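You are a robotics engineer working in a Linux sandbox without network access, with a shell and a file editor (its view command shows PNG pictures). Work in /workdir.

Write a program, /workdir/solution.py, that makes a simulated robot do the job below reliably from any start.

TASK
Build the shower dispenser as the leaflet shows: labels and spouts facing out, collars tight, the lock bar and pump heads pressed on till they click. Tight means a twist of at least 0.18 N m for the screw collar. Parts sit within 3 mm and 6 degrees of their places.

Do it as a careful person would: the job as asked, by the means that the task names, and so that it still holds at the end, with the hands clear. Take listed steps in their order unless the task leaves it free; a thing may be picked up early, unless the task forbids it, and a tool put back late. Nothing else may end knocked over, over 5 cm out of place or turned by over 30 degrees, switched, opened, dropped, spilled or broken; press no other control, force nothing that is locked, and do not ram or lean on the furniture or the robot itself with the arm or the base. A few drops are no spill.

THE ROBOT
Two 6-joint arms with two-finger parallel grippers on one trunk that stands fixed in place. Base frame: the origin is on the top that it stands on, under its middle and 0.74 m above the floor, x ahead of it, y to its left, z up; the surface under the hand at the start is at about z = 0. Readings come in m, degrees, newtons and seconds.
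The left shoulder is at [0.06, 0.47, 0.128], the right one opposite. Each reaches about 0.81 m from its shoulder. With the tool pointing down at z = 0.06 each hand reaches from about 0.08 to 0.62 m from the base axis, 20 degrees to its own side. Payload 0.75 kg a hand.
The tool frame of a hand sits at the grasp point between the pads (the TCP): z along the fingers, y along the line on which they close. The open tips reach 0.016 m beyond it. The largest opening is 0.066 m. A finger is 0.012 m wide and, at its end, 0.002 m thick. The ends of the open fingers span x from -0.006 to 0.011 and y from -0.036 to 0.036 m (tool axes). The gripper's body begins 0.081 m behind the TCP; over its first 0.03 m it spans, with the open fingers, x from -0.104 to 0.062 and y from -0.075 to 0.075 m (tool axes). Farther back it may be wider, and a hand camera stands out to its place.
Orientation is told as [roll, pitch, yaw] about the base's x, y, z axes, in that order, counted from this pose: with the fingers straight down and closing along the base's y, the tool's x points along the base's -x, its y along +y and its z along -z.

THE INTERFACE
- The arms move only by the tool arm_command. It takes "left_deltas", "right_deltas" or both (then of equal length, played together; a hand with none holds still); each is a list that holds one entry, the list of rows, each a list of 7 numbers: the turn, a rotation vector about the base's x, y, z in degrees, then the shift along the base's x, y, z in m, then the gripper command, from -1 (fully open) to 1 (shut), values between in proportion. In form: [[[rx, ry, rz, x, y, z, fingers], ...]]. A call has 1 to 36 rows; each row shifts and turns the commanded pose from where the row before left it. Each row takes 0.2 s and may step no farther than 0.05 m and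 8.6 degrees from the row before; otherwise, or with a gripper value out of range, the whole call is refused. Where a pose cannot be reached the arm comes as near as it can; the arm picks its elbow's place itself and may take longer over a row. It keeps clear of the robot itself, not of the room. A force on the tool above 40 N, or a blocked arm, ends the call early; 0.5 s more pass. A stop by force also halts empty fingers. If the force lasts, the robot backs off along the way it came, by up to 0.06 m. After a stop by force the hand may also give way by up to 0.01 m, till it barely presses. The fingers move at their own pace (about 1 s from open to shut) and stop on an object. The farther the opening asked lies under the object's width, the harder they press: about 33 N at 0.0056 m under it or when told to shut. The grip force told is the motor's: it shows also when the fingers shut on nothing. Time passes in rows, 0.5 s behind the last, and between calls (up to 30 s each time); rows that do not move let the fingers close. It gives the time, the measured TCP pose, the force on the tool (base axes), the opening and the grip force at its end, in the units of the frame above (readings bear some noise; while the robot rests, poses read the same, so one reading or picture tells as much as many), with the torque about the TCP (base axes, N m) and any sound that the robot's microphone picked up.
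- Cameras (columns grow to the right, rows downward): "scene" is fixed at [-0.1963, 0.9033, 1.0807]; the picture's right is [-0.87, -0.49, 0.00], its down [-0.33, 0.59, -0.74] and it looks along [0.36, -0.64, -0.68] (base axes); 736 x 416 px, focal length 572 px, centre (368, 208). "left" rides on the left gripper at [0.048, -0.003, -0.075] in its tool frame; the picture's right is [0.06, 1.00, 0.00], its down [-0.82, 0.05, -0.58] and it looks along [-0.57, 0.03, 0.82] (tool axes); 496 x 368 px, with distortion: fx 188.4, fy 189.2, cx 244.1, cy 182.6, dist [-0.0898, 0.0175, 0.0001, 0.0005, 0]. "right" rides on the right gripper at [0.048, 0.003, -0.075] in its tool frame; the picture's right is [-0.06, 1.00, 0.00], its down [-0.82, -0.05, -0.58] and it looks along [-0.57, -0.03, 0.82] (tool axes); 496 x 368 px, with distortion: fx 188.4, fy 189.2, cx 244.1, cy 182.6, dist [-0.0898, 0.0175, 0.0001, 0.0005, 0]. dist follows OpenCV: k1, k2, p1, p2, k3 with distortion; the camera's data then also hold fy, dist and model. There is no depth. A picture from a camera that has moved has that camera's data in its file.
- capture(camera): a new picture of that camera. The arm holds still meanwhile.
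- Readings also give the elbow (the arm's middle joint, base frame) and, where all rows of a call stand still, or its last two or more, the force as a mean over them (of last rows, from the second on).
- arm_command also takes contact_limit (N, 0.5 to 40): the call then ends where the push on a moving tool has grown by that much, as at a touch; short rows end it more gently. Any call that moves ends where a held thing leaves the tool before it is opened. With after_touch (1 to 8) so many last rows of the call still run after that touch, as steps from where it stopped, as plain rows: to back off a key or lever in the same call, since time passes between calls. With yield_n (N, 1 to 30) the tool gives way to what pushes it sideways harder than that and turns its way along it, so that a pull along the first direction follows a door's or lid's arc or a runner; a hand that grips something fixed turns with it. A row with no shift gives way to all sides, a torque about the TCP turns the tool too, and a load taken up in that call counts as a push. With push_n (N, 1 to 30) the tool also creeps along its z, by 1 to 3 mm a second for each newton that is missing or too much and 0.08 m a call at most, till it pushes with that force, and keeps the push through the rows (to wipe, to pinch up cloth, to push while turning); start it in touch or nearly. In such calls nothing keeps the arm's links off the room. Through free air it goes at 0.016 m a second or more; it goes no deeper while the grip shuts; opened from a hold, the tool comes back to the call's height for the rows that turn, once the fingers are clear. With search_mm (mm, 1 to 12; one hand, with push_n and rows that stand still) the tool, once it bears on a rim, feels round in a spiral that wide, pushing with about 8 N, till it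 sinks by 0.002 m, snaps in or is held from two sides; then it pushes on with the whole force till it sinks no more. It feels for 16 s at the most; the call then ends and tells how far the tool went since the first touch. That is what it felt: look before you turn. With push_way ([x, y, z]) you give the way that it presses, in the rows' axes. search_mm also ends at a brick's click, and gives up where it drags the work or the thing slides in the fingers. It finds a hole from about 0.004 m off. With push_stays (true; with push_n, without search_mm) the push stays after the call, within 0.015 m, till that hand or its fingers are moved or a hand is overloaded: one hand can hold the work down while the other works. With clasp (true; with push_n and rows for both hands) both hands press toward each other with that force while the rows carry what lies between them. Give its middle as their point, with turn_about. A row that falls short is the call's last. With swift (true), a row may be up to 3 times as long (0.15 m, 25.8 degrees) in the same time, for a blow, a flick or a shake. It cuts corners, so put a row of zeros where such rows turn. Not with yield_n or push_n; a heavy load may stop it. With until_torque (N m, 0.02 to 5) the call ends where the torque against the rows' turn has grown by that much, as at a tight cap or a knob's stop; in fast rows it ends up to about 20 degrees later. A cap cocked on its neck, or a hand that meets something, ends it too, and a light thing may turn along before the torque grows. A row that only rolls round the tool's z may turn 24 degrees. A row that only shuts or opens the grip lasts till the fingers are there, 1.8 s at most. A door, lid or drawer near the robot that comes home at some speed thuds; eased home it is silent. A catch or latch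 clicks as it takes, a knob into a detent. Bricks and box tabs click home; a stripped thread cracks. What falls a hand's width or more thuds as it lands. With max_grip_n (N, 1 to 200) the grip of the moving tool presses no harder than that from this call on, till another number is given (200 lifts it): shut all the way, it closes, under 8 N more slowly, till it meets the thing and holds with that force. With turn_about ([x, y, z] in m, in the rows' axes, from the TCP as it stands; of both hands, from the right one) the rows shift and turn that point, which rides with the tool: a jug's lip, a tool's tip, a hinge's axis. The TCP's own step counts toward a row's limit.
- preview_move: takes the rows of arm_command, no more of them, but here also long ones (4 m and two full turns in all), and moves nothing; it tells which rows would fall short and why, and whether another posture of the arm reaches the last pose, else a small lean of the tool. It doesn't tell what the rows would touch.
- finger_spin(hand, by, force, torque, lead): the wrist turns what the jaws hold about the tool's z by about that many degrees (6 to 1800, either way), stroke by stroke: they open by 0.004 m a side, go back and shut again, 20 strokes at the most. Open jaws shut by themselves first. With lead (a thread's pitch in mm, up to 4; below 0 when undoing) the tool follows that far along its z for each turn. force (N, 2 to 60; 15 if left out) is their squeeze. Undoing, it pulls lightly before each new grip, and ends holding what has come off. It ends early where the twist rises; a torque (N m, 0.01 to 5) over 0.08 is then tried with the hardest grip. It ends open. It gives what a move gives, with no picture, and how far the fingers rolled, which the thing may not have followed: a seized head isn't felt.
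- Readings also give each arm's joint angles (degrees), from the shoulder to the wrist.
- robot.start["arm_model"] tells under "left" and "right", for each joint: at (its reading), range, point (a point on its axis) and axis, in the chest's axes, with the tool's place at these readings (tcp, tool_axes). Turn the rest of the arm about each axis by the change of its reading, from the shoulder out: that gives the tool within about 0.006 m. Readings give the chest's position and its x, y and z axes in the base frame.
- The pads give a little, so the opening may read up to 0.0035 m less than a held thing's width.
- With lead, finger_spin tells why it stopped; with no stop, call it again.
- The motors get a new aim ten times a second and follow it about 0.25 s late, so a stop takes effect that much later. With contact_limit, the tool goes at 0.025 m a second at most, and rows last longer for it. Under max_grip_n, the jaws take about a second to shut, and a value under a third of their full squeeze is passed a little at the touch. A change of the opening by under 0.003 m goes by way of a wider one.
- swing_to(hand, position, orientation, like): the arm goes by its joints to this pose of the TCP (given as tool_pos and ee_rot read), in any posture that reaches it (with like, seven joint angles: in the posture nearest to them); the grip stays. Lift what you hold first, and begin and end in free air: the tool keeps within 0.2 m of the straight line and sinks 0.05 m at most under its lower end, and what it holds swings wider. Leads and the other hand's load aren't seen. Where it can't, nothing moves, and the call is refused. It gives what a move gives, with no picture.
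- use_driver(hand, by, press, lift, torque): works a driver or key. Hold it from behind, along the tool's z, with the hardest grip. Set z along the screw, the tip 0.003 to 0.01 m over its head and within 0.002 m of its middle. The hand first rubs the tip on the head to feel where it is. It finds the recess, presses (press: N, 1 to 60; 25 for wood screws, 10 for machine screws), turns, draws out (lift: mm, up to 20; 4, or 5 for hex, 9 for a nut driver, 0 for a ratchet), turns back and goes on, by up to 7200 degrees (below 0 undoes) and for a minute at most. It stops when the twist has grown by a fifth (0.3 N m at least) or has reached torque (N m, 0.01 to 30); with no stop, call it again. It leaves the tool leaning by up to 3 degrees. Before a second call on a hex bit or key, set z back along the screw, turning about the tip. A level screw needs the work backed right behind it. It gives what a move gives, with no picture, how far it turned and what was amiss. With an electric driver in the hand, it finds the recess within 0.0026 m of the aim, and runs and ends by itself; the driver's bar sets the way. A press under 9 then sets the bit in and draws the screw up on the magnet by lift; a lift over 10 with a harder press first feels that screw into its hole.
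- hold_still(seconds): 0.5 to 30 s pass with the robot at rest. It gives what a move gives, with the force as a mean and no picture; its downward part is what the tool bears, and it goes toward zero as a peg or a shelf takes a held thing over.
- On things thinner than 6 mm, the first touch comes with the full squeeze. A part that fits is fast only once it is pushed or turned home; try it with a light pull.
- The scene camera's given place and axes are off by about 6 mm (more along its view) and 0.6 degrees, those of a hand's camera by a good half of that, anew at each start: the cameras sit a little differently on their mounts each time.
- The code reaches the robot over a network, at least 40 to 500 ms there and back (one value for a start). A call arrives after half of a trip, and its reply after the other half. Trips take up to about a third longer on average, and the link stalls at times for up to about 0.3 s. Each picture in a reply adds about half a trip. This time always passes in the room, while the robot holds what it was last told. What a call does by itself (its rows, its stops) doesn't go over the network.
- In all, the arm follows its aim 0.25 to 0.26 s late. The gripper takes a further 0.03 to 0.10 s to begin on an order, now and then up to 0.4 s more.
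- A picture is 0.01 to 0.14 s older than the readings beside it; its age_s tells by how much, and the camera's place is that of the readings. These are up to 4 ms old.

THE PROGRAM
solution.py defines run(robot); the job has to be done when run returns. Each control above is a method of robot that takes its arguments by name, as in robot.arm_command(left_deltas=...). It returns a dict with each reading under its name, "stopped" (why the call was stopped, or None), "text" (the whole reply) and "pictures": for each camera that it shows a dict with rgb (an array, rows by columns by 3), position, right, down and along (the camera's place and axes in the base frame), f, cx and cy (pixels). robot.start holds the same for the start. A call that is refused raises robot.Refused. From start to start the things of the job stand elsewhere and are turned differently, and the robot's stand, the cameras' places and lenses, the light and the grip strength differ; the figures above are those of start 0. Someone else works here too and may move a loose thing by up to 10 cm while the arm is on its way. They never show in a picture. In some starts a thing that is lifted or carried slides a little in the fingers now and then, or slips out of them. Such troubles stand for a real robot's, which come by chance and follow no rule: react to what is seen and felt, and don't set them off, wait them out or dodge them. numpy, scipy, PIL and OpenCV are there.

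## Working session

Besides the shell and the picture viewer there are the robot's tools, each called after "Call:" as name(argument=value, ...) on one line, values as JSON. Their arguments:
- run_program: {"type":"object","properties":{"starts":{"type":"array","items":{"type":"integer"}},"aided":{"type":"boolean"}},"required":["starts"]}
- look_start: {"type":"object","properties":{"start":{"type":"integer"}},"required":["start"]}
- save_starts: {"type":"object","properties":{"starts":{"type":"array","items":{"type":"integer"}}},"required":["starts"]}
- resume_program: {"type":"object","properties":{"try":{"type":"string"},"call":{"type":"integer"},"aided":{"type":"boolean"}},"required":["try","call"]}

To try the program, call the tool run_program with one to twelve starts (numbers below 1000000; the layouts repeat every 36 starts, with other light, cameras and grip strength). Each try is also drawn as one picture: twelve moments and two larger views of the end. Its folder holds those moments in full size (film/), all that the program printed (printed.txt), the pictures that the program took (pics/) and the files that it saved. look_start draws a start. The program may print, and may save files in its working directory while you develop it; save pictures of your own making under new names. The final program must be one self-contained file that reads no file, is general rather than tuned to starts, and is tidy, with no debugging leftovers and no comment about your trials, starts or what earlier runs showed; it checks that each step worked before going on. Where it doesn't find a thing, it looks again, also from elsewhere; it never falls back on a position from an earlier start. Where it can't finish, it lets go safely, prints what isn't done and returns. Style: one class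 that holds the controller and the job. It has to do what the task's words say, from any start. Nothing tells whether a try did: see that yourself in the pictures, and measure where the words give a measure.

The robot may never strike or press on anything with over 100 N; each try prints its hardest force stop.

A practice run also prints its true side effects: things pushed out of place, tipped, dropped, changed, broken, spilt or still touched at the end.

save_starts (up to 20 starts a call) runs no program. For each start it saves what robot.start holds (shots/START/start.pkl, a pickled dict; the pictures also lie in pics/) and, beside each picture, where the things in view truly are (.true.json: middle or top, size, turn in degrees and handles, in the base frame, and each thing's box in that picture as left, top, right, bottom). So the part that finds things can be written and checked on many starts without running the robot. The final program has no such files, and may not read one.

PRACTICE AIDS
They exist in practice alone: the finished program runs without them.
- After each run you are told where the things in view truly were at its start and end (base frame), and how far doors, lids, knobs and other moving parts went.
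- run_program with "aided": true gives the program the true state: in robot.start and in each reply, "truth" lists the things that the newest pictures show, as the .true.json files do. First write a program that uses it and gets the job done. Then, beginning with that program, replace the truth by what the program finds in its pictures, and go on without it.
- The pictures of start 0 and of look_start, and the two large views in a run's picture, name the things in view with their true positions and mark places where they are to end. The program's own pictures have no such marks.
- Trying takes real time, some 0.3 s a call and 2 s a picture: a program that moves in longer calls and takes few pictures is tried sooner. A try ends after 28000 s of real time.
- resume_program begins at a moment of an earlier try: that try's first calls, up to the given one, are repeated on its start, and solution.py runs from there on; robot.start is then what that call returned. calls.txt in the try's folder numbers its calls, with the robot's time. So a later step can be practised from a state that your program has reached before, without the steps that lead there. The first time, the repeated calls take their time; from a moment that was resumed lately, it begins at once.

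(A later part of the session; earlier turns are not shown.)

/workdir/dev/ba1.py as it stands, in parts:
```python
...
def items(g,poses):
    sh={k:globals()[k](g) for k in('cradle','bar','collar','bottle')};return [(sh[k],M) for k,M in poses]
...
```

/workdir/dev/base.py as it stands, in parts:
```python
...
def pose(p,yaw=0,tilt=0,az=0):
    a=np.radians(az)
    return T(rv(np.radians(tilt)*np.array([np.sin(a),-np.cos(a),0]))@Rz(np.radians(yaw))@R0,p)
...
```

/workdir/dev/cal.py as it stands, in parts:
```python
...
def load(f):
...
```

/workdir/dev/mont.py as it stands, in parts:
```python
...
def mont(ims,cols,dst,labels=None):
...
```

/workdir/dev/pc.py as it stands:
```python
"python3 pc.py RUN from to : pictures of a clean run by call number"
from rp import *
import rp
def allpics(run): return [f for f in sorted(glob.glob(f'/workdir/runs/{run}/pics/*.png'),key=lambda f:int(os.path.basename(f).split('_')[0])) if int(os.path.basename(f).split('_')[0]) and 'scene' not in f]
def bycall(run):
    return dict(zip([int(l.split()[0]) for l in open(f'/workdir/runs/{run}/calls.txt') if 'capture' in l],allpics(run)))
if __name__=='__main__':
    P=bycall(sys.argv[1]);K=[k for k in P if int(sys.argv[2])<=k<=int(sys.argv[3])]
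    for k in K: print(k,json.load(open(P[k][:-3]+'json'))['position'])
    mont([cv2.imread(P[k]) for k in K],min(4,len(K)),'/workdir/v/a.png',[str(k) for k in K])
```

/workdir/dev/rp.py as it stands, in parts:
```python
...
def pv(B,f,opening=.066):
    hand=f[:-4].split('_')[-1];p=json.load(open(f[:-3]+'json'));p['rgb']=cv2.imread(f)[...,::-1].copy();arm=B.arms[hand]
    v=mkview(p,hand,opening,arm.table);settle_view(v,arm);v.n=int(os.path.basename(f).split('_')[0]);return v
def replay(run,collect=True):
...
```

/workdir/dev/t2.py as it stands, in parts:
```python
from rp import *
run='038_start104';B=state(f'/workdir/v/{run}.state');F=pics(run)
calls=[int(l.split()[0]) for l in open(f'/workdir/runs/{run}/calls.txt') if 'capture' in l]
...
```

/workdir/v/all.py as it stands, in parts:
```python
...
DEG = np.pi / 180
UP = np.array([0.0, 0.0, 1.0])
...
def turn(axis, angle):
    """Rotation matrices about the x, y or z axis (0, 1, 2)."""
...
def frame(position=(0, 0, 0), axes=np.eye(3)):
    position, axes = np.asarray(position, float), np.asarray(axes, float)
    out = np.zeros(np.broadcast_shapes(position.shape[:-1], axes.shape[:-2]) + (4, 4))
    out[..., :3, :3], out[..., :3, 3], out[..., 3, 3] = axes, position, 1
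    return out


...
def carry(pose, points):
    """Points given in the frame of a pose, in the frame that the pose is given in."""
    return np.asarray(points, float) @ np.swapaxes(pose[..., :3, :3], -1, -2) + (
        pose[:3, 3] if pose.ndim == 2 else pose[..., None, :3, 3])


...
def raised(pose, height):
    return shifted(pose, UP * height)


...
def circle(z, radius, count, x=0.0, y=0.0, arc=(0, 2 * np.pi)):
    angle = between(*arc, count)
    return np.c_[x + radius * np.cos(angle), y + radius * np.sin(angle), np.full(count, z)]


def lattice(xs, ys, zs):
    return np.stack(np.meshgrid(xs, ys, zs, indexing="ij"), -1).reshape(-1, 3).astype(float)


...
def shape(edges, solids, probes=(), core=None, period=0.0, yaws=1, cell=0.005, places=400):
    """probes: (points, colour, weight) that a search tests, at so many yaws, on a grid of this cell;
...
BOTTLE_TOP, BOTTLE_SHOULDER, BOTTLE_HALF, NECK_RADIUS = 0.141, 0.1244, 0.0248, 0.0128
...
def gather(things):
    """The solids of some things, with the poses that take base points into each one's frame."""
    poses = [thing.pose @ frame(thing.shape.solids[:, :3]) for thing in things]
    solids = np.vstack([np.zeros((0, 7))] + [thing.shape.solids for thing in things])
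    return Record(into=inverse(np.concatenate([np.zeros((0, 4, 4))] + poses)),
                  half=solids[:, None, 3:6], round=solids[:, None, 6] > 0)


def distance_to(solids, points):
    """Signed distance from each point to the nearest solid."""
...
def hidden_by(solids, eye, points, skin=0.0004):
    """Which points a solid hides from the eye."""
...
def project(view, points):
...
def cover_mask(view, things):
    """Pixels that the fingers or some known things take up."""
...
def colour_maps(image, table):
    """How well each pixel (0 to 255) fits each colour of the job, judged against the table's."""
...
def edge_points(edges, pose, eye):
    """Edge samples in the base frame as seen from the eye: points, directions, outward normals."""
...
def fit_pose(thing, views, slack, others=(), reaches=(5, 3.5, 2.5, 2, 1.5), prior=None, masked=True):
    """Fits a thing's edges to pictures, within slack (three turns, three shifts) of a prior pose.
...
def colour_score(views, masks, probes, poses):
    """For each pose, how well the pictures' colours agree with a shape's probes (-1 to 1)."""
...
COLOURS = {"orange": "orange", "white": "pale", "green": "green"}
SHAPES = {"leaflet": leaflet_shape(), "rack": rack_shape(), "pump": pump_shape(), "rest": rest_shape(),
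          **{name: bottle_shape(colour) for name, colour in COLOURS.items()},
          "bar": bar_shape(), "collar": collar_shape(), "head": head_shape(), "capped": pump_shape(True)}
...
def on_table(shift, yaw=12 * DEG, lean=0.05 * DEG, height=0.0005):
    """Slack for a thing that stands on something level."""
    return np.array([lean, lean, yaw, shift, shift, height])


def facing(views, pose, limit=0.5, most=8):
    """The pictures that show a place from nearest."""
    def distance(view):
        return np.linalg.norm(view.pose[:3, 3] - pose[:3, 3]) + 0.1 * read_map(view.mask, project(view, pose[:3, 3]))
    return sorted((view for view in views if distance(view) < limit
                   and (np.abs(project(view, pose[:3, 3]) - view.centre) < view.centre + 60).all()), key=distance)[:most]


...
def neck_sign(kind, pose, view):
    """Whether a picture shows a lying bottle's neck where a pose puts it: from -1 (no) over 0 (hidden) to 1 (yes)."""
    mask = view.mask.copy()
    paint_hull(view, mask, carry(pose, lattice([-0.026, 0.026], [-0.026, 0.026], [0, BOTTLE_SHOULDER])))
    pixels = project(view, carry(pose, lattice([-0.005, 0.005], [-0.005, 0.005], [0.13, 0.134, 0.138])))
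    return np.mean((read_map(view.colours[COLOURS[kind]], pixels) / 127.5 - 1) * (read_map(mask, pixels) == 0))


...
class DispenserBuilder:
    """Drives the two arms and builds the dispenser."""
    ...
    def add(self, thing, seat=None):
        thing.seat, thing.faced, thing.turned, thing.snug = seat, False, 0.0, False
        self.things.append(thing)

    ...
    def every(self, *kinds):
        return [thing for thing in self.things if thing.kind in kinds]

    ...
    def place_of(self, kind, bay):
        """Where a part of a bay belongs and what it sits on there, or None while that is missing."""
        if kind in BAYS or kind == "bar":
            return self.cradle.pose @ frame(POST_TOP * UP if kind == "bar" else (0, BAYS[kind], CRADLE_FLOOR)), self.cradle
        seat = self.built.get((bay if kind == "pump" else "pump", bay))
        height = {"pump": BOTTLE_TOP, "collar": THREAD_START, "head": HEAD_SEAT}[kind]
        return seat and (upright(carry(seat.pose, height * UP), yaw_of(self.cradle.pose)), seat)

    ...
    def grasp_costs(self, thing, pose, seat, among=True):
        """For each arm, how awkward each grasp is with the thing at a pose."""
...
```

```bash
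cd /workdir; cat src/a_geo.py | sed -n 1,130p; cat dev/dbg.py; nproc
```

```text
"""Builds the shower dispenser: bottles, dip-tube pumps, collars, lock bar and pump heads.

Lengths are in metres and angles in radians. Poses are 4x4 matrices in the base frame.
"""
from functools import partial
from types import SimpleNamespace as Record

import cv2
import numpy as np
from scipy.sparse.csgraph import dijkstra
from scipy.spatial.distance import cdist
from scipy.spatial.transform import Rotation

DEG = np.pi / 180
UP = np.array([0.0, 0.0, 1.0])
SIDE = {"left": 1, "right": -1}


# ---------------------------------------------------------------- geometry

def unit(v):
    v = np.asarray(v, float)
    return v / np.maximum(np.linalg.norm(v, axis=-1, keepdims=True), 1e-12)


def turn(axis, angle):
    """Rotation matrices about the x, y or z axis (0, 1, 2)."""
    angle = np.asarray(angle, float)
    i, j = (axis + 1) % 3, (axis + 2) % 3
    out = np.zeros(angle.shape + (3, 3))
    out[..., axis, axis] = 1
    out[..., i, i] = out[..., j, j] = np.cos(angle)
    out[..., j, i] = np.sin(angle)
    out[..., i, j] = -np.sin(angle)
    return out


def rotation(vector):
    return cv2.Rodrigues(np.asarray(vector, float))[0]


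def rotvec(matrix):
    return Rotation.from_matrix(matrix).as_rotvec()


def frame(position=(0, 0, 0), axes=np.eye(3)):
    position, axes = np.asarray(position, float), np.asarray(axes, float)
    out = np.zeros(np.broadcast_shapes(position.shape[:-1], axes.shape[:-2]) + (4, 4))
    out[..., :3, :3], out[..., :3, 3], out[..., 3, 3] = axes, position, 1
    return out


def upright(position, yaw=0.0):
    return frame(position, turn(2, yaw))


def inverse(pose):
    axes = np.swapaxes(pose[..., :3, :3], -1, -2)
    return frame(-(axes @ pose[..., :3, 3:])[..., 0], axes)


def carry(pose, points):
    """Points given in the frame of a pose, in the frame that the pose is given in."""
    return np.asarray(points, float) @ np.swapaxes(pose[..., :3, :3], -1, -2) + (
        pose[:3, 3] if pose.ndim == 2 else pose[..., None, :3, 3])


def nudged(pose, step):
    """A pose turned by step[:3] about its own origin and shifted by step[3:], in base axes."""
    return frame(pose[:3, 3] + step[3:], rotation(step[:3]) @ pose[:3, :3])


def step_between(start, end):
    return np.r_[rotvec(end[:3, :3] @ start[:3, :3].T), end[:3, 3] - start[:3, 3]]


def shifted(pose, shift):
    return frame(pose[..., :3, 3] + shift, pose[..., :3, :3])


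def raised(pose, height):
    return shifted(pose, UP * height)


def yaw_of(pose):
    return np.arctan2(pose[1, 0], pose[0, 0])


def lean_of(pose):
    return np.arccos(np.clip(pose[2, 2], -1, 1))


def wrapped(angle, period=2 * np.pi):
    return (angle + period / 2) % period - period / 2


def apart(a, b):
    """Horizontal distance between two poses."""
    return float(np.linalg.norm(a[:2, 3] - b[:2, 3]))


# -------------------------------------------------------------- kinematics

SHOULDER = {hand: np.array([0.06, 0.47 * side, 0.128]) for hand, side in SIDE.items()}
UPPER_ARM, UPPER_BEND, FOREARM, HAND = 0.30594, 11.31 * DEG, 0.3, 0.2
JOINT_LOW = np.array([-165, -95, 27, -165, 14, -168]) * DEG
JOINT_HIGH = np.array([165, 66, 170, 165, 121, 168]) * DEG
MIRROR = {hand: np.array([-side, 1, 1, -side, 1, -side]) for hand, side in SIDE.items()}
TOOL_DOWN = np.diag([-1.0, 1.0, -1.0])
WRIST_TO_TOOL = turn(1, 90 * DEG)
CAMERA_MOUNT = {
    "left": frame((0.0478, -0.0029, -0.076), rotation(np.array([-28.0, -26.47, 83.63]) * DEG)),
    "right": frame((0.048, 0.0027, -0.076), rotation(np.array([-26.83, -28.53, 90.22]) * DEG)),
}


def tool_at(position, yaw=0.0, lean=0.0):
    """Tool pose: fingers down, leant about their closing line (camera side down), then turned."""
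    return frame(position, turn(2, yaw) @ turn(1, -np.asarray(lean)) @ TOOL_DOWN)


def arm_chain(hand, joints):
    """Elbow, wrist and tool pose for joint angles of shape (..., 6)."""
    heading, shoulder, elbow, twist, bend, roll = np.moveaxis(np.asarray(joints, float), -1, 0)
    base = turn(2, heading)
    elbow_at = SHOULDER[hand] + UPPER_ARM * (base @ turn(1, shoulder + UPPER_BEND))[..., 2]
    forearm = base @ turn(1, shoulder + elbow - 90 * DEG)
    wrist_at = elbow_at + FOREARM * forearm[..., 0]
    axes = forearm @ turn(0, twist) @ turn(1, bend) @ turn(0, roll) @ WRIST_TO_TOOL
    return elbow_at, wrist_at, frame(wrist_at + HAND * axes[..., 2], axes)
import resource,sys,pickle,time,os,traceback
np.set_printoptions(suppress=True,linewidth=200,precision=1)
class Proxy:
    def __init__(s,robot): s.robot=robot;s.start=robot.start;s.Refused=robot.Refused;s.n=0;s.truth=robot.start.get('truth') or [];s.out=lambda *a:None
    def __getattr__(s,name):
        def call(**k):
            try: r=getattr(s.robot,name)(**k)
            except s.Refused as e: s.out('  # REFUSED',name,str(e)[:200]);raise
            s.n+=1;s.last=r
            if name=='capture' and r.get('truth'): s.truth=r['truth']
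            if name!='capture':
                odd={a:(b.split('; the commanded')[0] if isinstance(b,str) else b) for a,b in r.items() if b and not a.startswith(('stopped in','left','right','chest','clock','text','truth','pictures','stops so far'))}
                if odd: s.out('  #',name,odd)
            return r
        return call
def fmt(x):
    if isinstance(x,(float,np.floating)): return '%.1f'%(x*1e3) if abs(x)<.2 else '%.1f'%x
    if isinstance(x,tuple): return '('+' '.join(map(fmt,x))+')'
    return str(x)
def gs(g): return 'l%.0f y%.0f z%.1f'%(np.arcsin(-g.tool[2,0])/DEG,yaw_of(g.tool)/DEG+180,carry(g.tool,PINCH)[2]*1e3)
TN={'orange':'orange','white':'white','green':'green','pump':'dip tube','collar':'collar','head':'head','bar':'lock bar'}
class Dev(DispenserBuilder):
    depth=0;nf=0
    def __init__(s,robot):
        s.file=open('log.txt','w');p=Proxy(robot);p.out=s.log;s.last_view=None;super().__init__(p)
    def log(s,tag,*a):
        s.file.write(f'{s.robot.n} {tag} '+' '.join(map(fmt,a))+'\n');s.file.flush()
    def truth(s,t,pose=None):
        p=(t.pose if pose is None else pose)[:3,3];c=[x for x in s.robot.truth if TN.get(t.kind,'?') in x['name']]
        if not c: return ''
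        x=min(c,key=lambda x:np.linalg.norm(np.array(x['centre'])[:2]-p[:2]));return 'T %s y%.0f t%.0f z%s'%(x['centre'],x['yaw'],x['tilt'],x['foot_top_z'][0])
    def logfit(s,tag,t,before,f):
        d=step_between(before,f.pose);s.log(tag,t.kind,'m%.2f/%d'%(f.match,f.seen),d[:3]/DEG,d[3:]*1e3,s.truth(t,f.pose),f.pose[2,3]+1e-9 if f.pose[2,3]<.2 else '')
    def sight(s,t,view,*a):
        s.depth+=1;f=super().sight(t,view,*a);s.depth-=1
        if not s.depth: s.logfit('sight/'+sys._getframe(1).f_code.co_name,t,t.pose,f);s.last_view.fits.append(Record(kind=t.kind,pose=f.pose));s.keep()
        return f
    def sight_held(s,arm,view):
        before=view.tool@arm.hold;f=super().sight_held(arm,view);s.logfit('held',arm.held,before,f);view.fits.append(Record(kind=arm.held.kind,pose=f.pose));s.keep();return f
    def aim(s,arm,aims,**k):
        q,l=arm.joints.copy(),arm.lead.copy();r=super().aim(arm,aims,**k)
        with open('aims.pkl','ab') as f: pickle.dump((s.robot.n,arm.hand,sys._getframe(1).f_code.co_name,sys._getframe(2).f_code.co_name,q,l,aims[-1],arm.joints.copy(),arm.force.copy()),f)
        return r
    def picture(s,arm):
        v=s.last_view=super().picture(arm);v.fits=[];v.n=s.robot.n;v.table=arm.table;v.hold=getattr(arm,'hold',None);v.truth=s.robot.truth
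        v.things=[Record(kind=t.kind,pose=t.pose.copy(),held=t is arm.held,seat=getattr(t.seat,'kind',None)) for t in s.things]
        if s.things: s.keep()
        return v
    def keep(s):
        v=s.last_view;d=Record(**{k:x for k,x in vars(v).items() if k not in('colours','image','mask')});d.png=cv2.imencode('.png',v.image.astype(np.uint8))[1];pickle.dump(d,open('v%04d.view'%v.n,'wb'))
    def lower(s,arm,pose,point=PINCH,*a,**k):
        m=s.miss(arm,pose,point);r=super().lower(arm,pose,point,*a,**k);s.log('lower',m,s.miss(arm,pose,point),arm.force);return r
    def press(s,arm,F):
        p=s.tool(arm);super().press(arm,F);s.log('press',F,step_between(p,s.tool(arm))[3:]*1e3,arm.force)
    def roll(s,arm,angle,*a,**k):
        p,q=s.tool(arm),arm.joints[5];r=super().roll(arm,angle,*a,**k);s.log('roll',round(angle/DEG),round((arm.joints[5]-q)/DEG),step_between(p,s.tool(arm))[3:]*1e3,arm.force,'tq %.2f'%s.reading[arm.hand+'_torque'][2],'lead %.1f'%(arm.lead[5]/DEG));return r
    def feel_in(s,arm,target,points,play):
        n=s.robot.n;m=s.miss(arm,target,points);r=super().feel_in(arm,target,points,play);s.log('feel',arm.held.kind,r,s.robot.n-n,m,(np.reshape(carry(s.tool(arm),points)-carry(target,points),(-1,3)).mean(0)@turn(2,yaw_of(s.tool(arm))))*1e3);return r
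    def shut_fingers(s,arm,*a):
        super().shut_fingers(arm,*a);s.log('shut',arm.opening,str(s.reading[arm.hand+'_grip_force']))
    def plan_move(s,t,goal,seat):
        m=super().plan_move(t,goal,seat);s.log('MOVE',t.kind,m.arm.hand,'%.1f'%m.cost,gs(m.take),gs(m.leave),'' if m.goal is goal else 'RELAY %s'%(m.goal[:3,3]*1e3),'t',round(s.reading['clock']));return m
    def add(s,t,seat=None):
        super().add(t,seat);s.log('add',t.kind,t.pose[:3,3]*1e3,round(yaw_of(t.pose)/DEG),round(lean_of(t.pose)/DEG),'m%.2f/%d'%(getattr(t,'match',1),getattr(t,'seen',0)),s.truth(t))
    def look_at(s,*a,**k):
        s.log('look_at',sys._getframe(1).f_code.co_name);return super().look_at(*a,**k)
    def insist(s,step,*a):
        def traced():
            try: step()
            except Setback as e:
                s.log('SETBACK',e,s.reading['clock']);s.nf+='not found' in str(e)
                if s.nf>=2 or s.reading['clock']>2400: s.save('end');raise SystemExit from None
                raise
        return super().insist(traced,*a)
    def survey(s):
        super().survey();s.save('survey')
    def save(s,name):
        d={k:v for k,v in vars(s).items() if k not in('robot','file','reading','last_view')}
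        keep=[(v,v.image,v.colours) for v in s.views+[a.lens for a in s.arms.values()]]
        for v,im,_ in keep: v.image=im.astype(np.uint8);v.colours=None
        pickle.dump((s.robot.n,d),open(name+'.state','wb'))
        for v,im,c in keep: v.image=im;v.colours=c
        s.log('saved',name,'t',round(s.reading['clock']),'cpu',round(time.process_time()),'MB',resource.getrusage(0).ru_maxrss//1024)
def run(robot):
    B=Dev(robot);B.build();B.save('end');B.robot.capture(camera='scene')
    for t in B.robot.truth: B.log('END',t['name'],t['centre'],str(t['yaw']),str(t['tilt']),t['foot_top_z'])
2
```

```bash
cd /workdir/dev; cat > t_lean.py <<'E'
from pc import *
import time,os
run='044_start139'
if os.path.exists('/tmp/B139.pk'): d=pickle.load(open('/tmp/B139.pk','rb'))
else:
    B=replay(run);d={k:v for k,v in vars(B).items() if k!='robot'};pickle.dump(d,open('/tmp/B139.pk','wb'));pickle.dump((0,d),open(f'/workdir/v/{run}.state','wb'))
B=DispenserBuilder.__new__(DispenserBuilder);vars(B).update(d)
o=B.every('orange')[0];o.pose,o.seat=B.place_of('orange','orange');w=B.every('white')[0]
B.things=[t for t in B.things if t is not w]
P=bycall(run);K=[k for k in P if k>=119];V=[pv(B,P[k]) for k in K[:10]]
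for v in V: v.colours=colour_maps(v.image,B.arms[v.hand].table)

def find_leaning(kind, views, known, near, random):
    middle, colour = frame(-BOTTLE_SHOULDER / 2 * UP), COLOURS[kind]
    masks = [cover_mask(view, known) for view in views]
    cells = near * (1, 1, 0) + lattice(*[np.arange(-0.3, 0.3, 0.012)] * 2, np.arange(0.03, 0.18, 0.012))
    cells = cells[distance_to(gather(known), cells) > 0.018]
    ball = 0.02 * np.r_[np.eye(3), -np.eye(3)]
    merit = colour_score(views, masks, [(ball, colour, 1)], frame(cells))
    cells = cells[np.argsort(-merit)[:150]]
    print(cells[:3]*1e3,np.sort(-merit)[[0,50,149]],cells.mean(0)*1e3,cells.std(0)*1e3)
    probes = [(lattice([-0.02, 0.02], [-0.02, 0.02], [-0.056, 0, 0.056]), colour, 2),
              (np.vstack([circle(z, 0.038, 4, arc=(-np.pi / 4, 7 * np.pi / 4)) for z in (-0.05, 0.05)] + [lattice([-0.02, 0.02], [-0.02, 0.02], [-0.074, 0.074])]), "not " + colour, 1)]
    poses = frame(random.choice(cells, 6000), Rotation.random(6000, random).as_matrix())
    for spread in (1, 0.7, 0.5, 0.35, 0.25, 0):
        sc=colour_score(views, masks, probes, poses)
        poses = poses[np.argsort(-sc)[:60]].repeat(40, 0)
        poses = poses @ frame(random.normal(0, 0.008 * spread, (2400, 3)), Rotation.from_rotvec(random.normal(0, 12 * DEG * spread, (2400, 3))).as_matrix())
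    print('col',sc.max(),poses[0,:3,3]*1e3,poses[0,:3,2])
    starts = poses[0] @ frame(axes=turn(0, [[0], [np.pi]]) @ turn(2, np.arange(0, 90, 18) * DEG)).reshape(-1, 4, 4) @ middle
    fits=[fit_pose(Record(shape=SHAPES[kind], pose=start), facing(views, poses[0], most=4), on_table(0.01, 8 * DEG, 8 * DEG, 0.01), known, (12, 9, 7, 5, 3.5, 2.5, 2, 1.5)) for start in starts]
    for f in fits: print('  m%.2f/%d p%.0f'%(f.match,f.seen,f.proof),carry(f.pose,.0705*UP)*1e3,f.pose[:3,2]*100,[round(neck_sign(kind,f.pose,v),1) for v in facing(views, poses[0], most=4)])
    return max(fits,key=lambda f:f.proof)
if __name__=='__main__':
  for n in (1,2,3,6):
    t=time.time();f=find_leaning('white',V[:n],B.things,w.pose[:3,3],B.random);print(n,time.time()-t)
  pickle.dump(f.pose,open('/tmp/lean.pk','wb'))
  T=Record(kind='white',shape=SHAPES['white'],pose=f.pose);B.add(T)
  c=B.grasp_costs(T,T.pose,None)
  for h in c: print(h,[(int(i),round(c[h][i],1)) for i in np.argsort(c[h])[:8]])
  ims=[]
  for v in V[:4]:
    im=v.image[...,::-1].astype(np.uint8).copy();p=edge_points(T.shape.edges,T.pose,v.pose[:3,3])[0];p=p[~hidden_by(gather([T]),v.pose[:3,3],p)]
    for q in project(v,p): cv2.circle(im,tuple(int(round(x)) for x in q),1,(0,0,255),-1)
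    ims.append(im)
  mont(ims,2,'/workdir/v/a.png')
E
time python3 t_lean.py
```

```text
[[360.94 -12.46 126.  ]
 [360.94 -12.46 114.  ]
 [372.94 -24.46 138.  ]] [-0.88 -0.79 -0.61] [305.34  85.46  97.84] [ 86.5  113.72  53.04]
col 0.6041312478595855 [333.13   7.45  86.75] [ 0.96 -0.15 -0.25]
  m0.66/38 p11 [340.76   8.7   82.27] [ 92.36  -8.   -37.49] [np.float64(-0.5)]
  m0.67/56 p13 [341.51   9.88  83.95] [ 92.46  -8.02 -37.24] [np.float64(-0.5)]
  m0.59/58 p9 [339.48   8.8   79.05] [ 92.43  -8.91 -37.11] [np.float64(-0.5)]
  m0.75/56 p19 [339.92   6.22  81.92] [ 91.12  -5.43 -40.84] [np.float64(-0.2)]
  m0.73/56 p17 [340.01   6.1   82.07] [ 91.18  -5.3  -40.73] [np.float64(-0.2)]
  m0.60/39 p7 [326.68  11.26  87.8 ] [-95.16  15.98  26.25] [np.float64(-0.3)]
  m0.58/60 p7 [326.45   6.51  88.58] [-94.72   8.98  30.79] [np.float64(-0.2)]
  m0.59/60 p7 [325.33   7.01  88.43] [-92.85   7.16  36.43] [np.float64(-0.4)]
  m0.43/59 p-7 [324.22  13.3   83.1 ] [-93.43  16.44  31.62] [np.float64(-0.5)]
  m0.63/60 p11 [326.95  11.38  89.66] [-94.01  11.8   31.98] [np.float64(-0.3)]
1 0.7812142372131348
[[348.94  11.54  78.  ]
 [336.94  -0.46  90.  ]
 [336.94  11.54  90.  ]] [-0.91 -0.87 -0.65] [332.94  44.5   78.32] [61.17 64.04 44.64]
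col 0.6602452700880278 [348.07  41.1   23.08] [ 0.51 -0.67  0.55]
  m0.25/135 p-37 [349.94  38.84  22.62] [ 53.16 -62.38  57.29] [np.float64(0.0), np.float64(-0.4)]
  m0.26/133 p-39 [351.36  37.65  27.84] [ 49.51 -67.78  54.35] [np.float64(0.0), np.float64(-0.8)]
  m0.18/121 p-49 [345.58  31.61  29.83] [ 58.16 -60.75  54.1 ] [np.float64(0.0), np.float64(-0.9)]
  m0.18/131 p-47 [348.32  29.79  33.21] [ 53.3  -63.16  56.3 ] [np.float64(0.0), np.float64(-0.8)]
  m0.17/140 p-48 [343.62  42.32  21.82] [ 63.03 -62.94  45.46] [np.float64(0.0), np.float64(0.7)]
  m0.23/87 p-33 [335.7   43.64  27.87] [-64.21  58.83 -49.16] [np.float64(0.0), np.float64(-0.2)]
  m0.26/83 p-33 [344.32  43.56  20.24] [-67.53  61.84 -40.19] [np.float64(0.0), np.float64(-0.1)]
  m0.28/89 p-30 [339.99  38.52  23.34] [-67.51  56.99 -46.86] [np.float64(0.0), np.float64(-0.0)]
  m0.35/88 p-22 [333.58  37.57  31.04] [-68.14  55.29 -47.96] [np.float64(0.0), np.float64(-0.2)]
  m0.20/99 p-40 [342.26  42.61  26.94] [-60.45  61.32 -50.84] [np.float64(0.0), np.float64(-0.1)]
2 1.0778570175170898
[[348.94  11.54  78.  ]
 [336.94  11.54  90.  ]
 [348.94  11.54  66.  ]] [-0.94 -0.91 -0.74] [373.42  73.94  86.24] [86.23 96.13 50.5 ]
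col 0.6845295530696616 [337.52  27.34  45.48] [ 0.93 -0.16 -0.33]
  m0.65/153 p37 [338.43  24.14  51.94] [ 92.45  -8.64 -37.13] [np.float64(0.2), np.float64(0.0), np.float64(0.0)]
  m0.65/151 p37 [338.45  24.04  52.04] [ 92.37  -8.41 -37.39] [np.float64(0.2), np.float64(0.0), np.float64(0.0)]
  m0.39/140 p-26 [340.07  22.21  48.82] [ 94.29 -12.32 -30.95] [np.float64(-0.4), np.float64(0.0), np.float64(0.0)]
  m0.28/165 p-53 [338.    21.47  49.29] [ 91.18 -16.89 -37.43] [np.float64(-0.4), np.float64(0.0), np.float64(0.0)]
  m0.44/162 p-14 [339.38  25.51  52.25] [ 91.73 -11.81 -38.04] [np.float64(0.1), np.float64(0.0), np.float64(0.0)]
  m0.61/183 p31 [322.96  25.85  58.02] [-92.43   9.25  37.03] [np.float64(0.8), np.float64(0.0), np.float64(-0.2)]
  m0.39/193 p-31 [323.84  27.33  58.89] [-91.86  11.79  37.73] [np.float64(0.9), np.float64(0.0), np.float64(-0.2)]
  m0.24/190 p-72 [323.91  25.22  52.58] [-92.38  18.4   33.57] [np.float64(0.7), np.float64(-0.2), np.float64(0.3)]
  m0.48/156 p-5 [326.95  25.96  49.07] [-94.58  13.86  29.37] [np.float64(0.5), np.float64(0.0), np.float64(0.4)]
  m0.61/181 p30 [322.99  25.83  57.93] [-92.4    9.3   37.09] [np.float64(0.8), np.float64(0.0), np.float64(-0.2)]
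3 1.1800320148468018
[[348.94  11.54  66.  ]
 [360.94  11.54  54.  ]
 [348.94  23.54  66.  ]] [-0.93 -0.88 -0.73] [381.74  82.5   90.8 ] [ 91.59 103.54  52.78]
col 0.6730958166933996 [328.86  26.49  48.33] [-0.97  0.21  0.1 ]
  m0.51/161 p3 [318.21  28.03  52.23] [-97.    14.52  19.5 ] [np.float64(0.2), np.float64(-0.5), np.float64(-0.7)]
  m0.44/172 p-15 [318.87  29.47  54.45] [-95.51  18.36  23.24] [np.float64(0.5), np.float64(-0.3), np.float64(-0.7)]
  m0.24/175 p-70 [319.61  25.32  51.89] [-96.76  19.75  15.71] [np.float64(0.2), np.float64(-0.5), np.float64(-0.3)]
  m0.42/143 p-19 [318.39  27.09  51.52] [-96.65  16.92  19.31] [np.float64(0.2), np.float64(-0.2), np.float64(-0.5)]
  m0.50/153 p-1 [318.78  28.48  51.41] [-96.81  15.35  19.8 ] [np.float64(0.2), np.float64(-0.4), np.float64(-0.6)]
  m0.52/147 p4 [334.4   25.92  48.57] [ 96.94 -14.76 -19.61] [np.float64(0.8), np.float64(0.0), np.float64(0.0)]
  m0.52/139 p4 [334.99  26.04  47.47] [ 96.56 -16.51 -20.11] [np.float64(0.6), np.float64(0.0), np.float64(0.0)]
  m0.43/131 p-15 [333.78  25.44  46.37] [ 95.9  -18.29 -21.63] [np.float64(0.7), np.float64(0.0), np.float64(0.0)]
  m0.24/163 p-68 [334.44  24.27  47.72] [ 95.44 -24.89 -16.5 ] [np.float64(0.5), np.float64(0.0), np.float64(0.0)]
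  m0.44/159 p-15 [335.38  26.75  49.19] [ 95.85 -18.25 -21.88] [np.float64(0.7), np.float64(0.0), np.float64(0.0)]
6 1.8469784259796143
left [(0, np.float64(inf)), (1, np.float64(inf)), (2, np.float64(inf)), (3, np.float64(inf)), (4, np.float64(inf)), (5, np.float64(inf)), (6, np.float64(inf)), (7, np.float64(inf))]
right [(0, np.float64(inf)), (1, np.float64(inf)), (2, np.float64(inf)), (3, np.float64(inf)), (4, np.float64(inf)), (5, np.float64(inf)), (6, np.float64(inf)), (7, np.float64(inf))]
real	0m45.308s
user	0m40.157s
sys	0m2.998s
```

View /workdir/v/a.png

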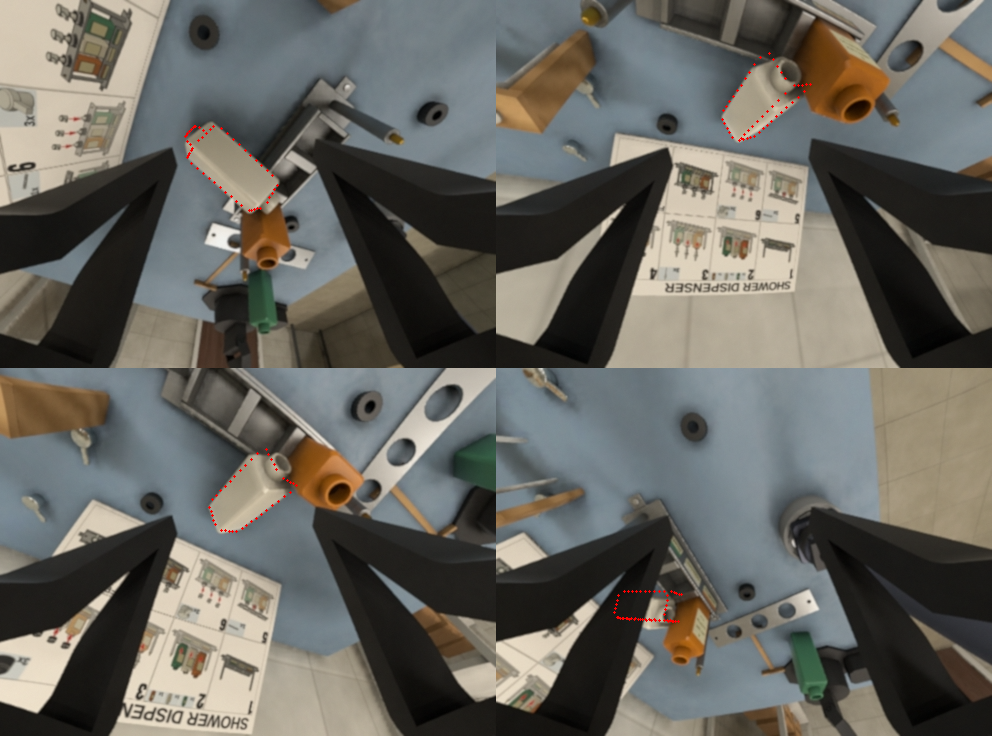

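```bash
cd /workdir/dev; python3 - <<'E'
s=open('t_lean.py').read()
i=s.index('def find_leaning');j=s.index("if __name__")
s=s[:i]+'''def grounded(poses):
    corners = lattice([-0.023, 0.023], [-0.023, 0.023], [-0.061, 0.061])
    return raised(poses, -carry(poses, corners)[..., 2].min(-1, keepdims=True))

def find_leaning(kind, views, known, near, random):
    colour = COLOURS[kind]
    masks = [cover_mask(view, known) for view in views]
    cells = near * (1, 1, 0) + lattice(*[np.arange(-0.3, 0.3, 0.01)] * 2, np.arange(0.03, 0.075, 0.01))
    cells = cells[distance_to(gather(known), cells) > 0.018]
    merit = colour_score(views, masks, [(0.02 * np.r_[np.eye(3), -np.eye(3)], colour, 1)], frame(cells))
    cells = cells[np.argsort(-merit)[:100]]
    probes = [(lattice([-0.019, 0.019], [-0.019, 0.019], [-0.054, 0, 0.054]), colour, 2),
              (np.vstack([circle(z, 0.042, 8) for z in (-0.05, 0.05)] + [lattice([-0.022, 0.022], [-0.022, 0.022], [-0.076, 0.076])]), "not " + colour, 1)]
    poses = frame(random.choice(cells, 3000), Rotation.random(3000, random).as_matrix())
    for spread in (1, 1, 0.7, 0.5):
        poses = grounded(poses @ frame(random.normal(0, 0.008 * spread, (3000, 3)), Rotation.from_rotvec(random.normal(0, 12 * DEG * spread, (3000, 3))).as_matrix()))
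        sc=colour_score(views, masks, probes, poses)
        poses = poses[np.argsort(-sc)[:60]].repeat(50, 0)
    print('col',sc.max(),poses[0,:3,3]*1e3,poses[0,:3,2])
    views=facing(views, poses[0], most=4)
    def fit(pose, views, slack):
        return fit_pose(Record(shape=SHAPES[kind], pose=pose), views, slack*on_table(0.001, DEG, DEG, 0.001), known, (10, 7, 5, 3.5, 2.5, 2, 1.5))
    fits=[fit(p@frame(-BOTTLE_SHOULDER / 2 * UP),views,8) for p in poses[::100]]
    fits.sort(key=lambda f:-f.proof)
    for f in fits[:4]: print('  m%.2f/%d p%.0f'%(f.match,f.seen,f.proof),carry(f.pose,.0622*UP)*1e3,f.pose[:3,2]*100)
    ends=[fit(p,views,4) for p in (fits[0].pose,fits[0].pose@frame(BOTTLE_SHOULDER * UP, turn(0, np.pi)))]
    for f in ends:
        g=[fit(f.pose,[v],2) for v in views];f.total=sum(x.proof for x in g)
        print(' E m%.2f/%d p%.0f'%(f.match,f.seen,f.proof),carry(f.pose,.0705*UP)*1e3,f.pose[:3,2]*100,['%.2f/%.0f'%(x.match,x.proof) for x in g],f.total,[round(float(neck_sign(kind,f.pose,v)),1) for v in views])
    return max(ends,key=lambda f:f.total)
'''+s[j:]
s=s.replace("(1,2,3,6)","(1,2,6,3)").replace("  ims=[]","  print(f.pose)\n  ims=[]").replace("round(c[h][i],1)","round(float(c[h][i]),1)")
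open('t_lean.py','w').write(s)
E
time python3 t_lean.py
```

```text
col 0.686298869473645 [364.96   8.94  65.96] [ 0.15  0.35 -0.93]
  m0.49/45 p-1 [368.51  12.15  54.42] [ 11.44  37.98 -91.8 ]
  m0.48/45 p-1 [368.98  11.72  54.06] [  9.93  38.59 -91.72]
  m0.47/45 p-2 [368.79  12.8   52.38] [ 11.08  38.11 -91.79]
  m0.47/45 p-2 [368.87  12.91  51.84] [ 11.08  37.93 -91.86]
 E m0.38/45 p-6 [369.83  15.31  45.6 ] [ 10.69  38.02 -91.87] ['0.43/-4'] -4.04062487987521 [0.0]
 E m0.35/65 p-12 [368.2    8.74  60.98] [-10.42 -38.49  91.71] ['0.35/-11'] -11.476793985960686 [0.0]
1 1.1528732776641846
col 0.7039043321255061 [339.14  12.46  64.51] [ 0.75  0.06 -0.65]
  m0.77/110 p45 [332.34  21.85  60.12] [ 88.97  -2.88 -45.55]
  m0.66/109 p25 [332.63  20.91  61.85] [ 87.7   -1.39 -48.02]
  m0.64/108 p22 [332.97  20.24  62.96] [ 87.12  -0.35 -49.1 ]
  m0.63/108 p21 [332.97  20.63  62.3 ] [ 87.33  -1.08 -48.71]
 E m0.76/110 p43 [339.7   21.62  56.35] [ 88.94  -2.86 -45.62] ['0.83/30', '0.76/18'] 48.68736230547158 [-0.2, 0.0]
 E m0.73/140 p45 [325.35  22.1   63.52] [-89.2    3.02  45.11] ['0.78/28', '0.77/26'] 54.240563190899934 [1.0, 0.0]
2 1.461454153060913
col 0.7172849332471509 [341.83  21.14  58.56] [ 0.85  0.05 -0.53]
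  m0.84/150 p78 [332.12  22.25  59.61] [ 88.86  -2.74 -45.79]
  m0.83/150 p76 [332.1   22.23  59.66] [ 88.83  -2.7  -45.85]
  m0.76/205 p74 [332.96  22.47  58.5 ] [-88.88   2.56  45.75]
  m0.75/205 p73 [332.95  22.45  58.53] [-88.85   2.54  45.81]
 E m0.83/150 p76 [339.46  22.    55.87] [ 88.85  -2.72 -45.81] ['0.83/31', '0.78/20', '0.80/20'] 70.93614820704511 [-0.1, 0.0, 0.0]
 E m0.76/205 p74 [325.42  22.62  62.56] [-88.89   2.58  45.74] ['0.74/24', '0.78/27', '0.80/27'] 77.54132572513353 [1.0, 0.0, 0.0]
6 2.312070369720459
col 0.7216233720181625 [340.7   23.19  55.56] [-0.9   0.01  0.44]
  m0.84/150 p79 [332.12  22.23  59.63] [ 88.84  -2.7  -45.82]
  m0.84/150 p78 [332.09  22.23  59.67] [ 88.83  -2.69 -45.84]
  m0.84/150 p78 [332.11  22.23  59.66] [ 88.84  -2.69 -45.83]
  m0.77/206 p77 [332.92  22.45  58.57] [-88.89   2.6   45.74]
 E m0.83/150 p76 [339.46  22.    55.87] [ 88.85  -2.72 -45.81] ['0.83/31', '0.78/20', '0.80/20'] 70.87926467629055 [-0.1, 0.0, 0.0]
 E m0.76/205 p74 [325.41  22.62  62.55] [-88.89   2.57  45.74] ['0.75/25', '0.78/27', '0.80/27'] 79.44492104876132 [1.0, 0.0, 0.0]
3 2.513376474380493
left [(0, inf), (1, inf), (2, inf), (3, inf), (4, inf), (5, inf), (6, inf), (7, inf)]
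right [(0, inf), (1, inf), (2, inf), (3, inf), (4, inf), (5, inf), (6, inf), (7, inf)]
[[ 0.36 -0.28 -0.89  0.39]
 [ 0.65  0.76  0.03  0.02]
 [ 0.66 -0.59  0.46  0.03]
 [ 0.    0.    0.    1.  ]]
real	0m8.920s
user	0m8.021s
sys	0m0.570s
```

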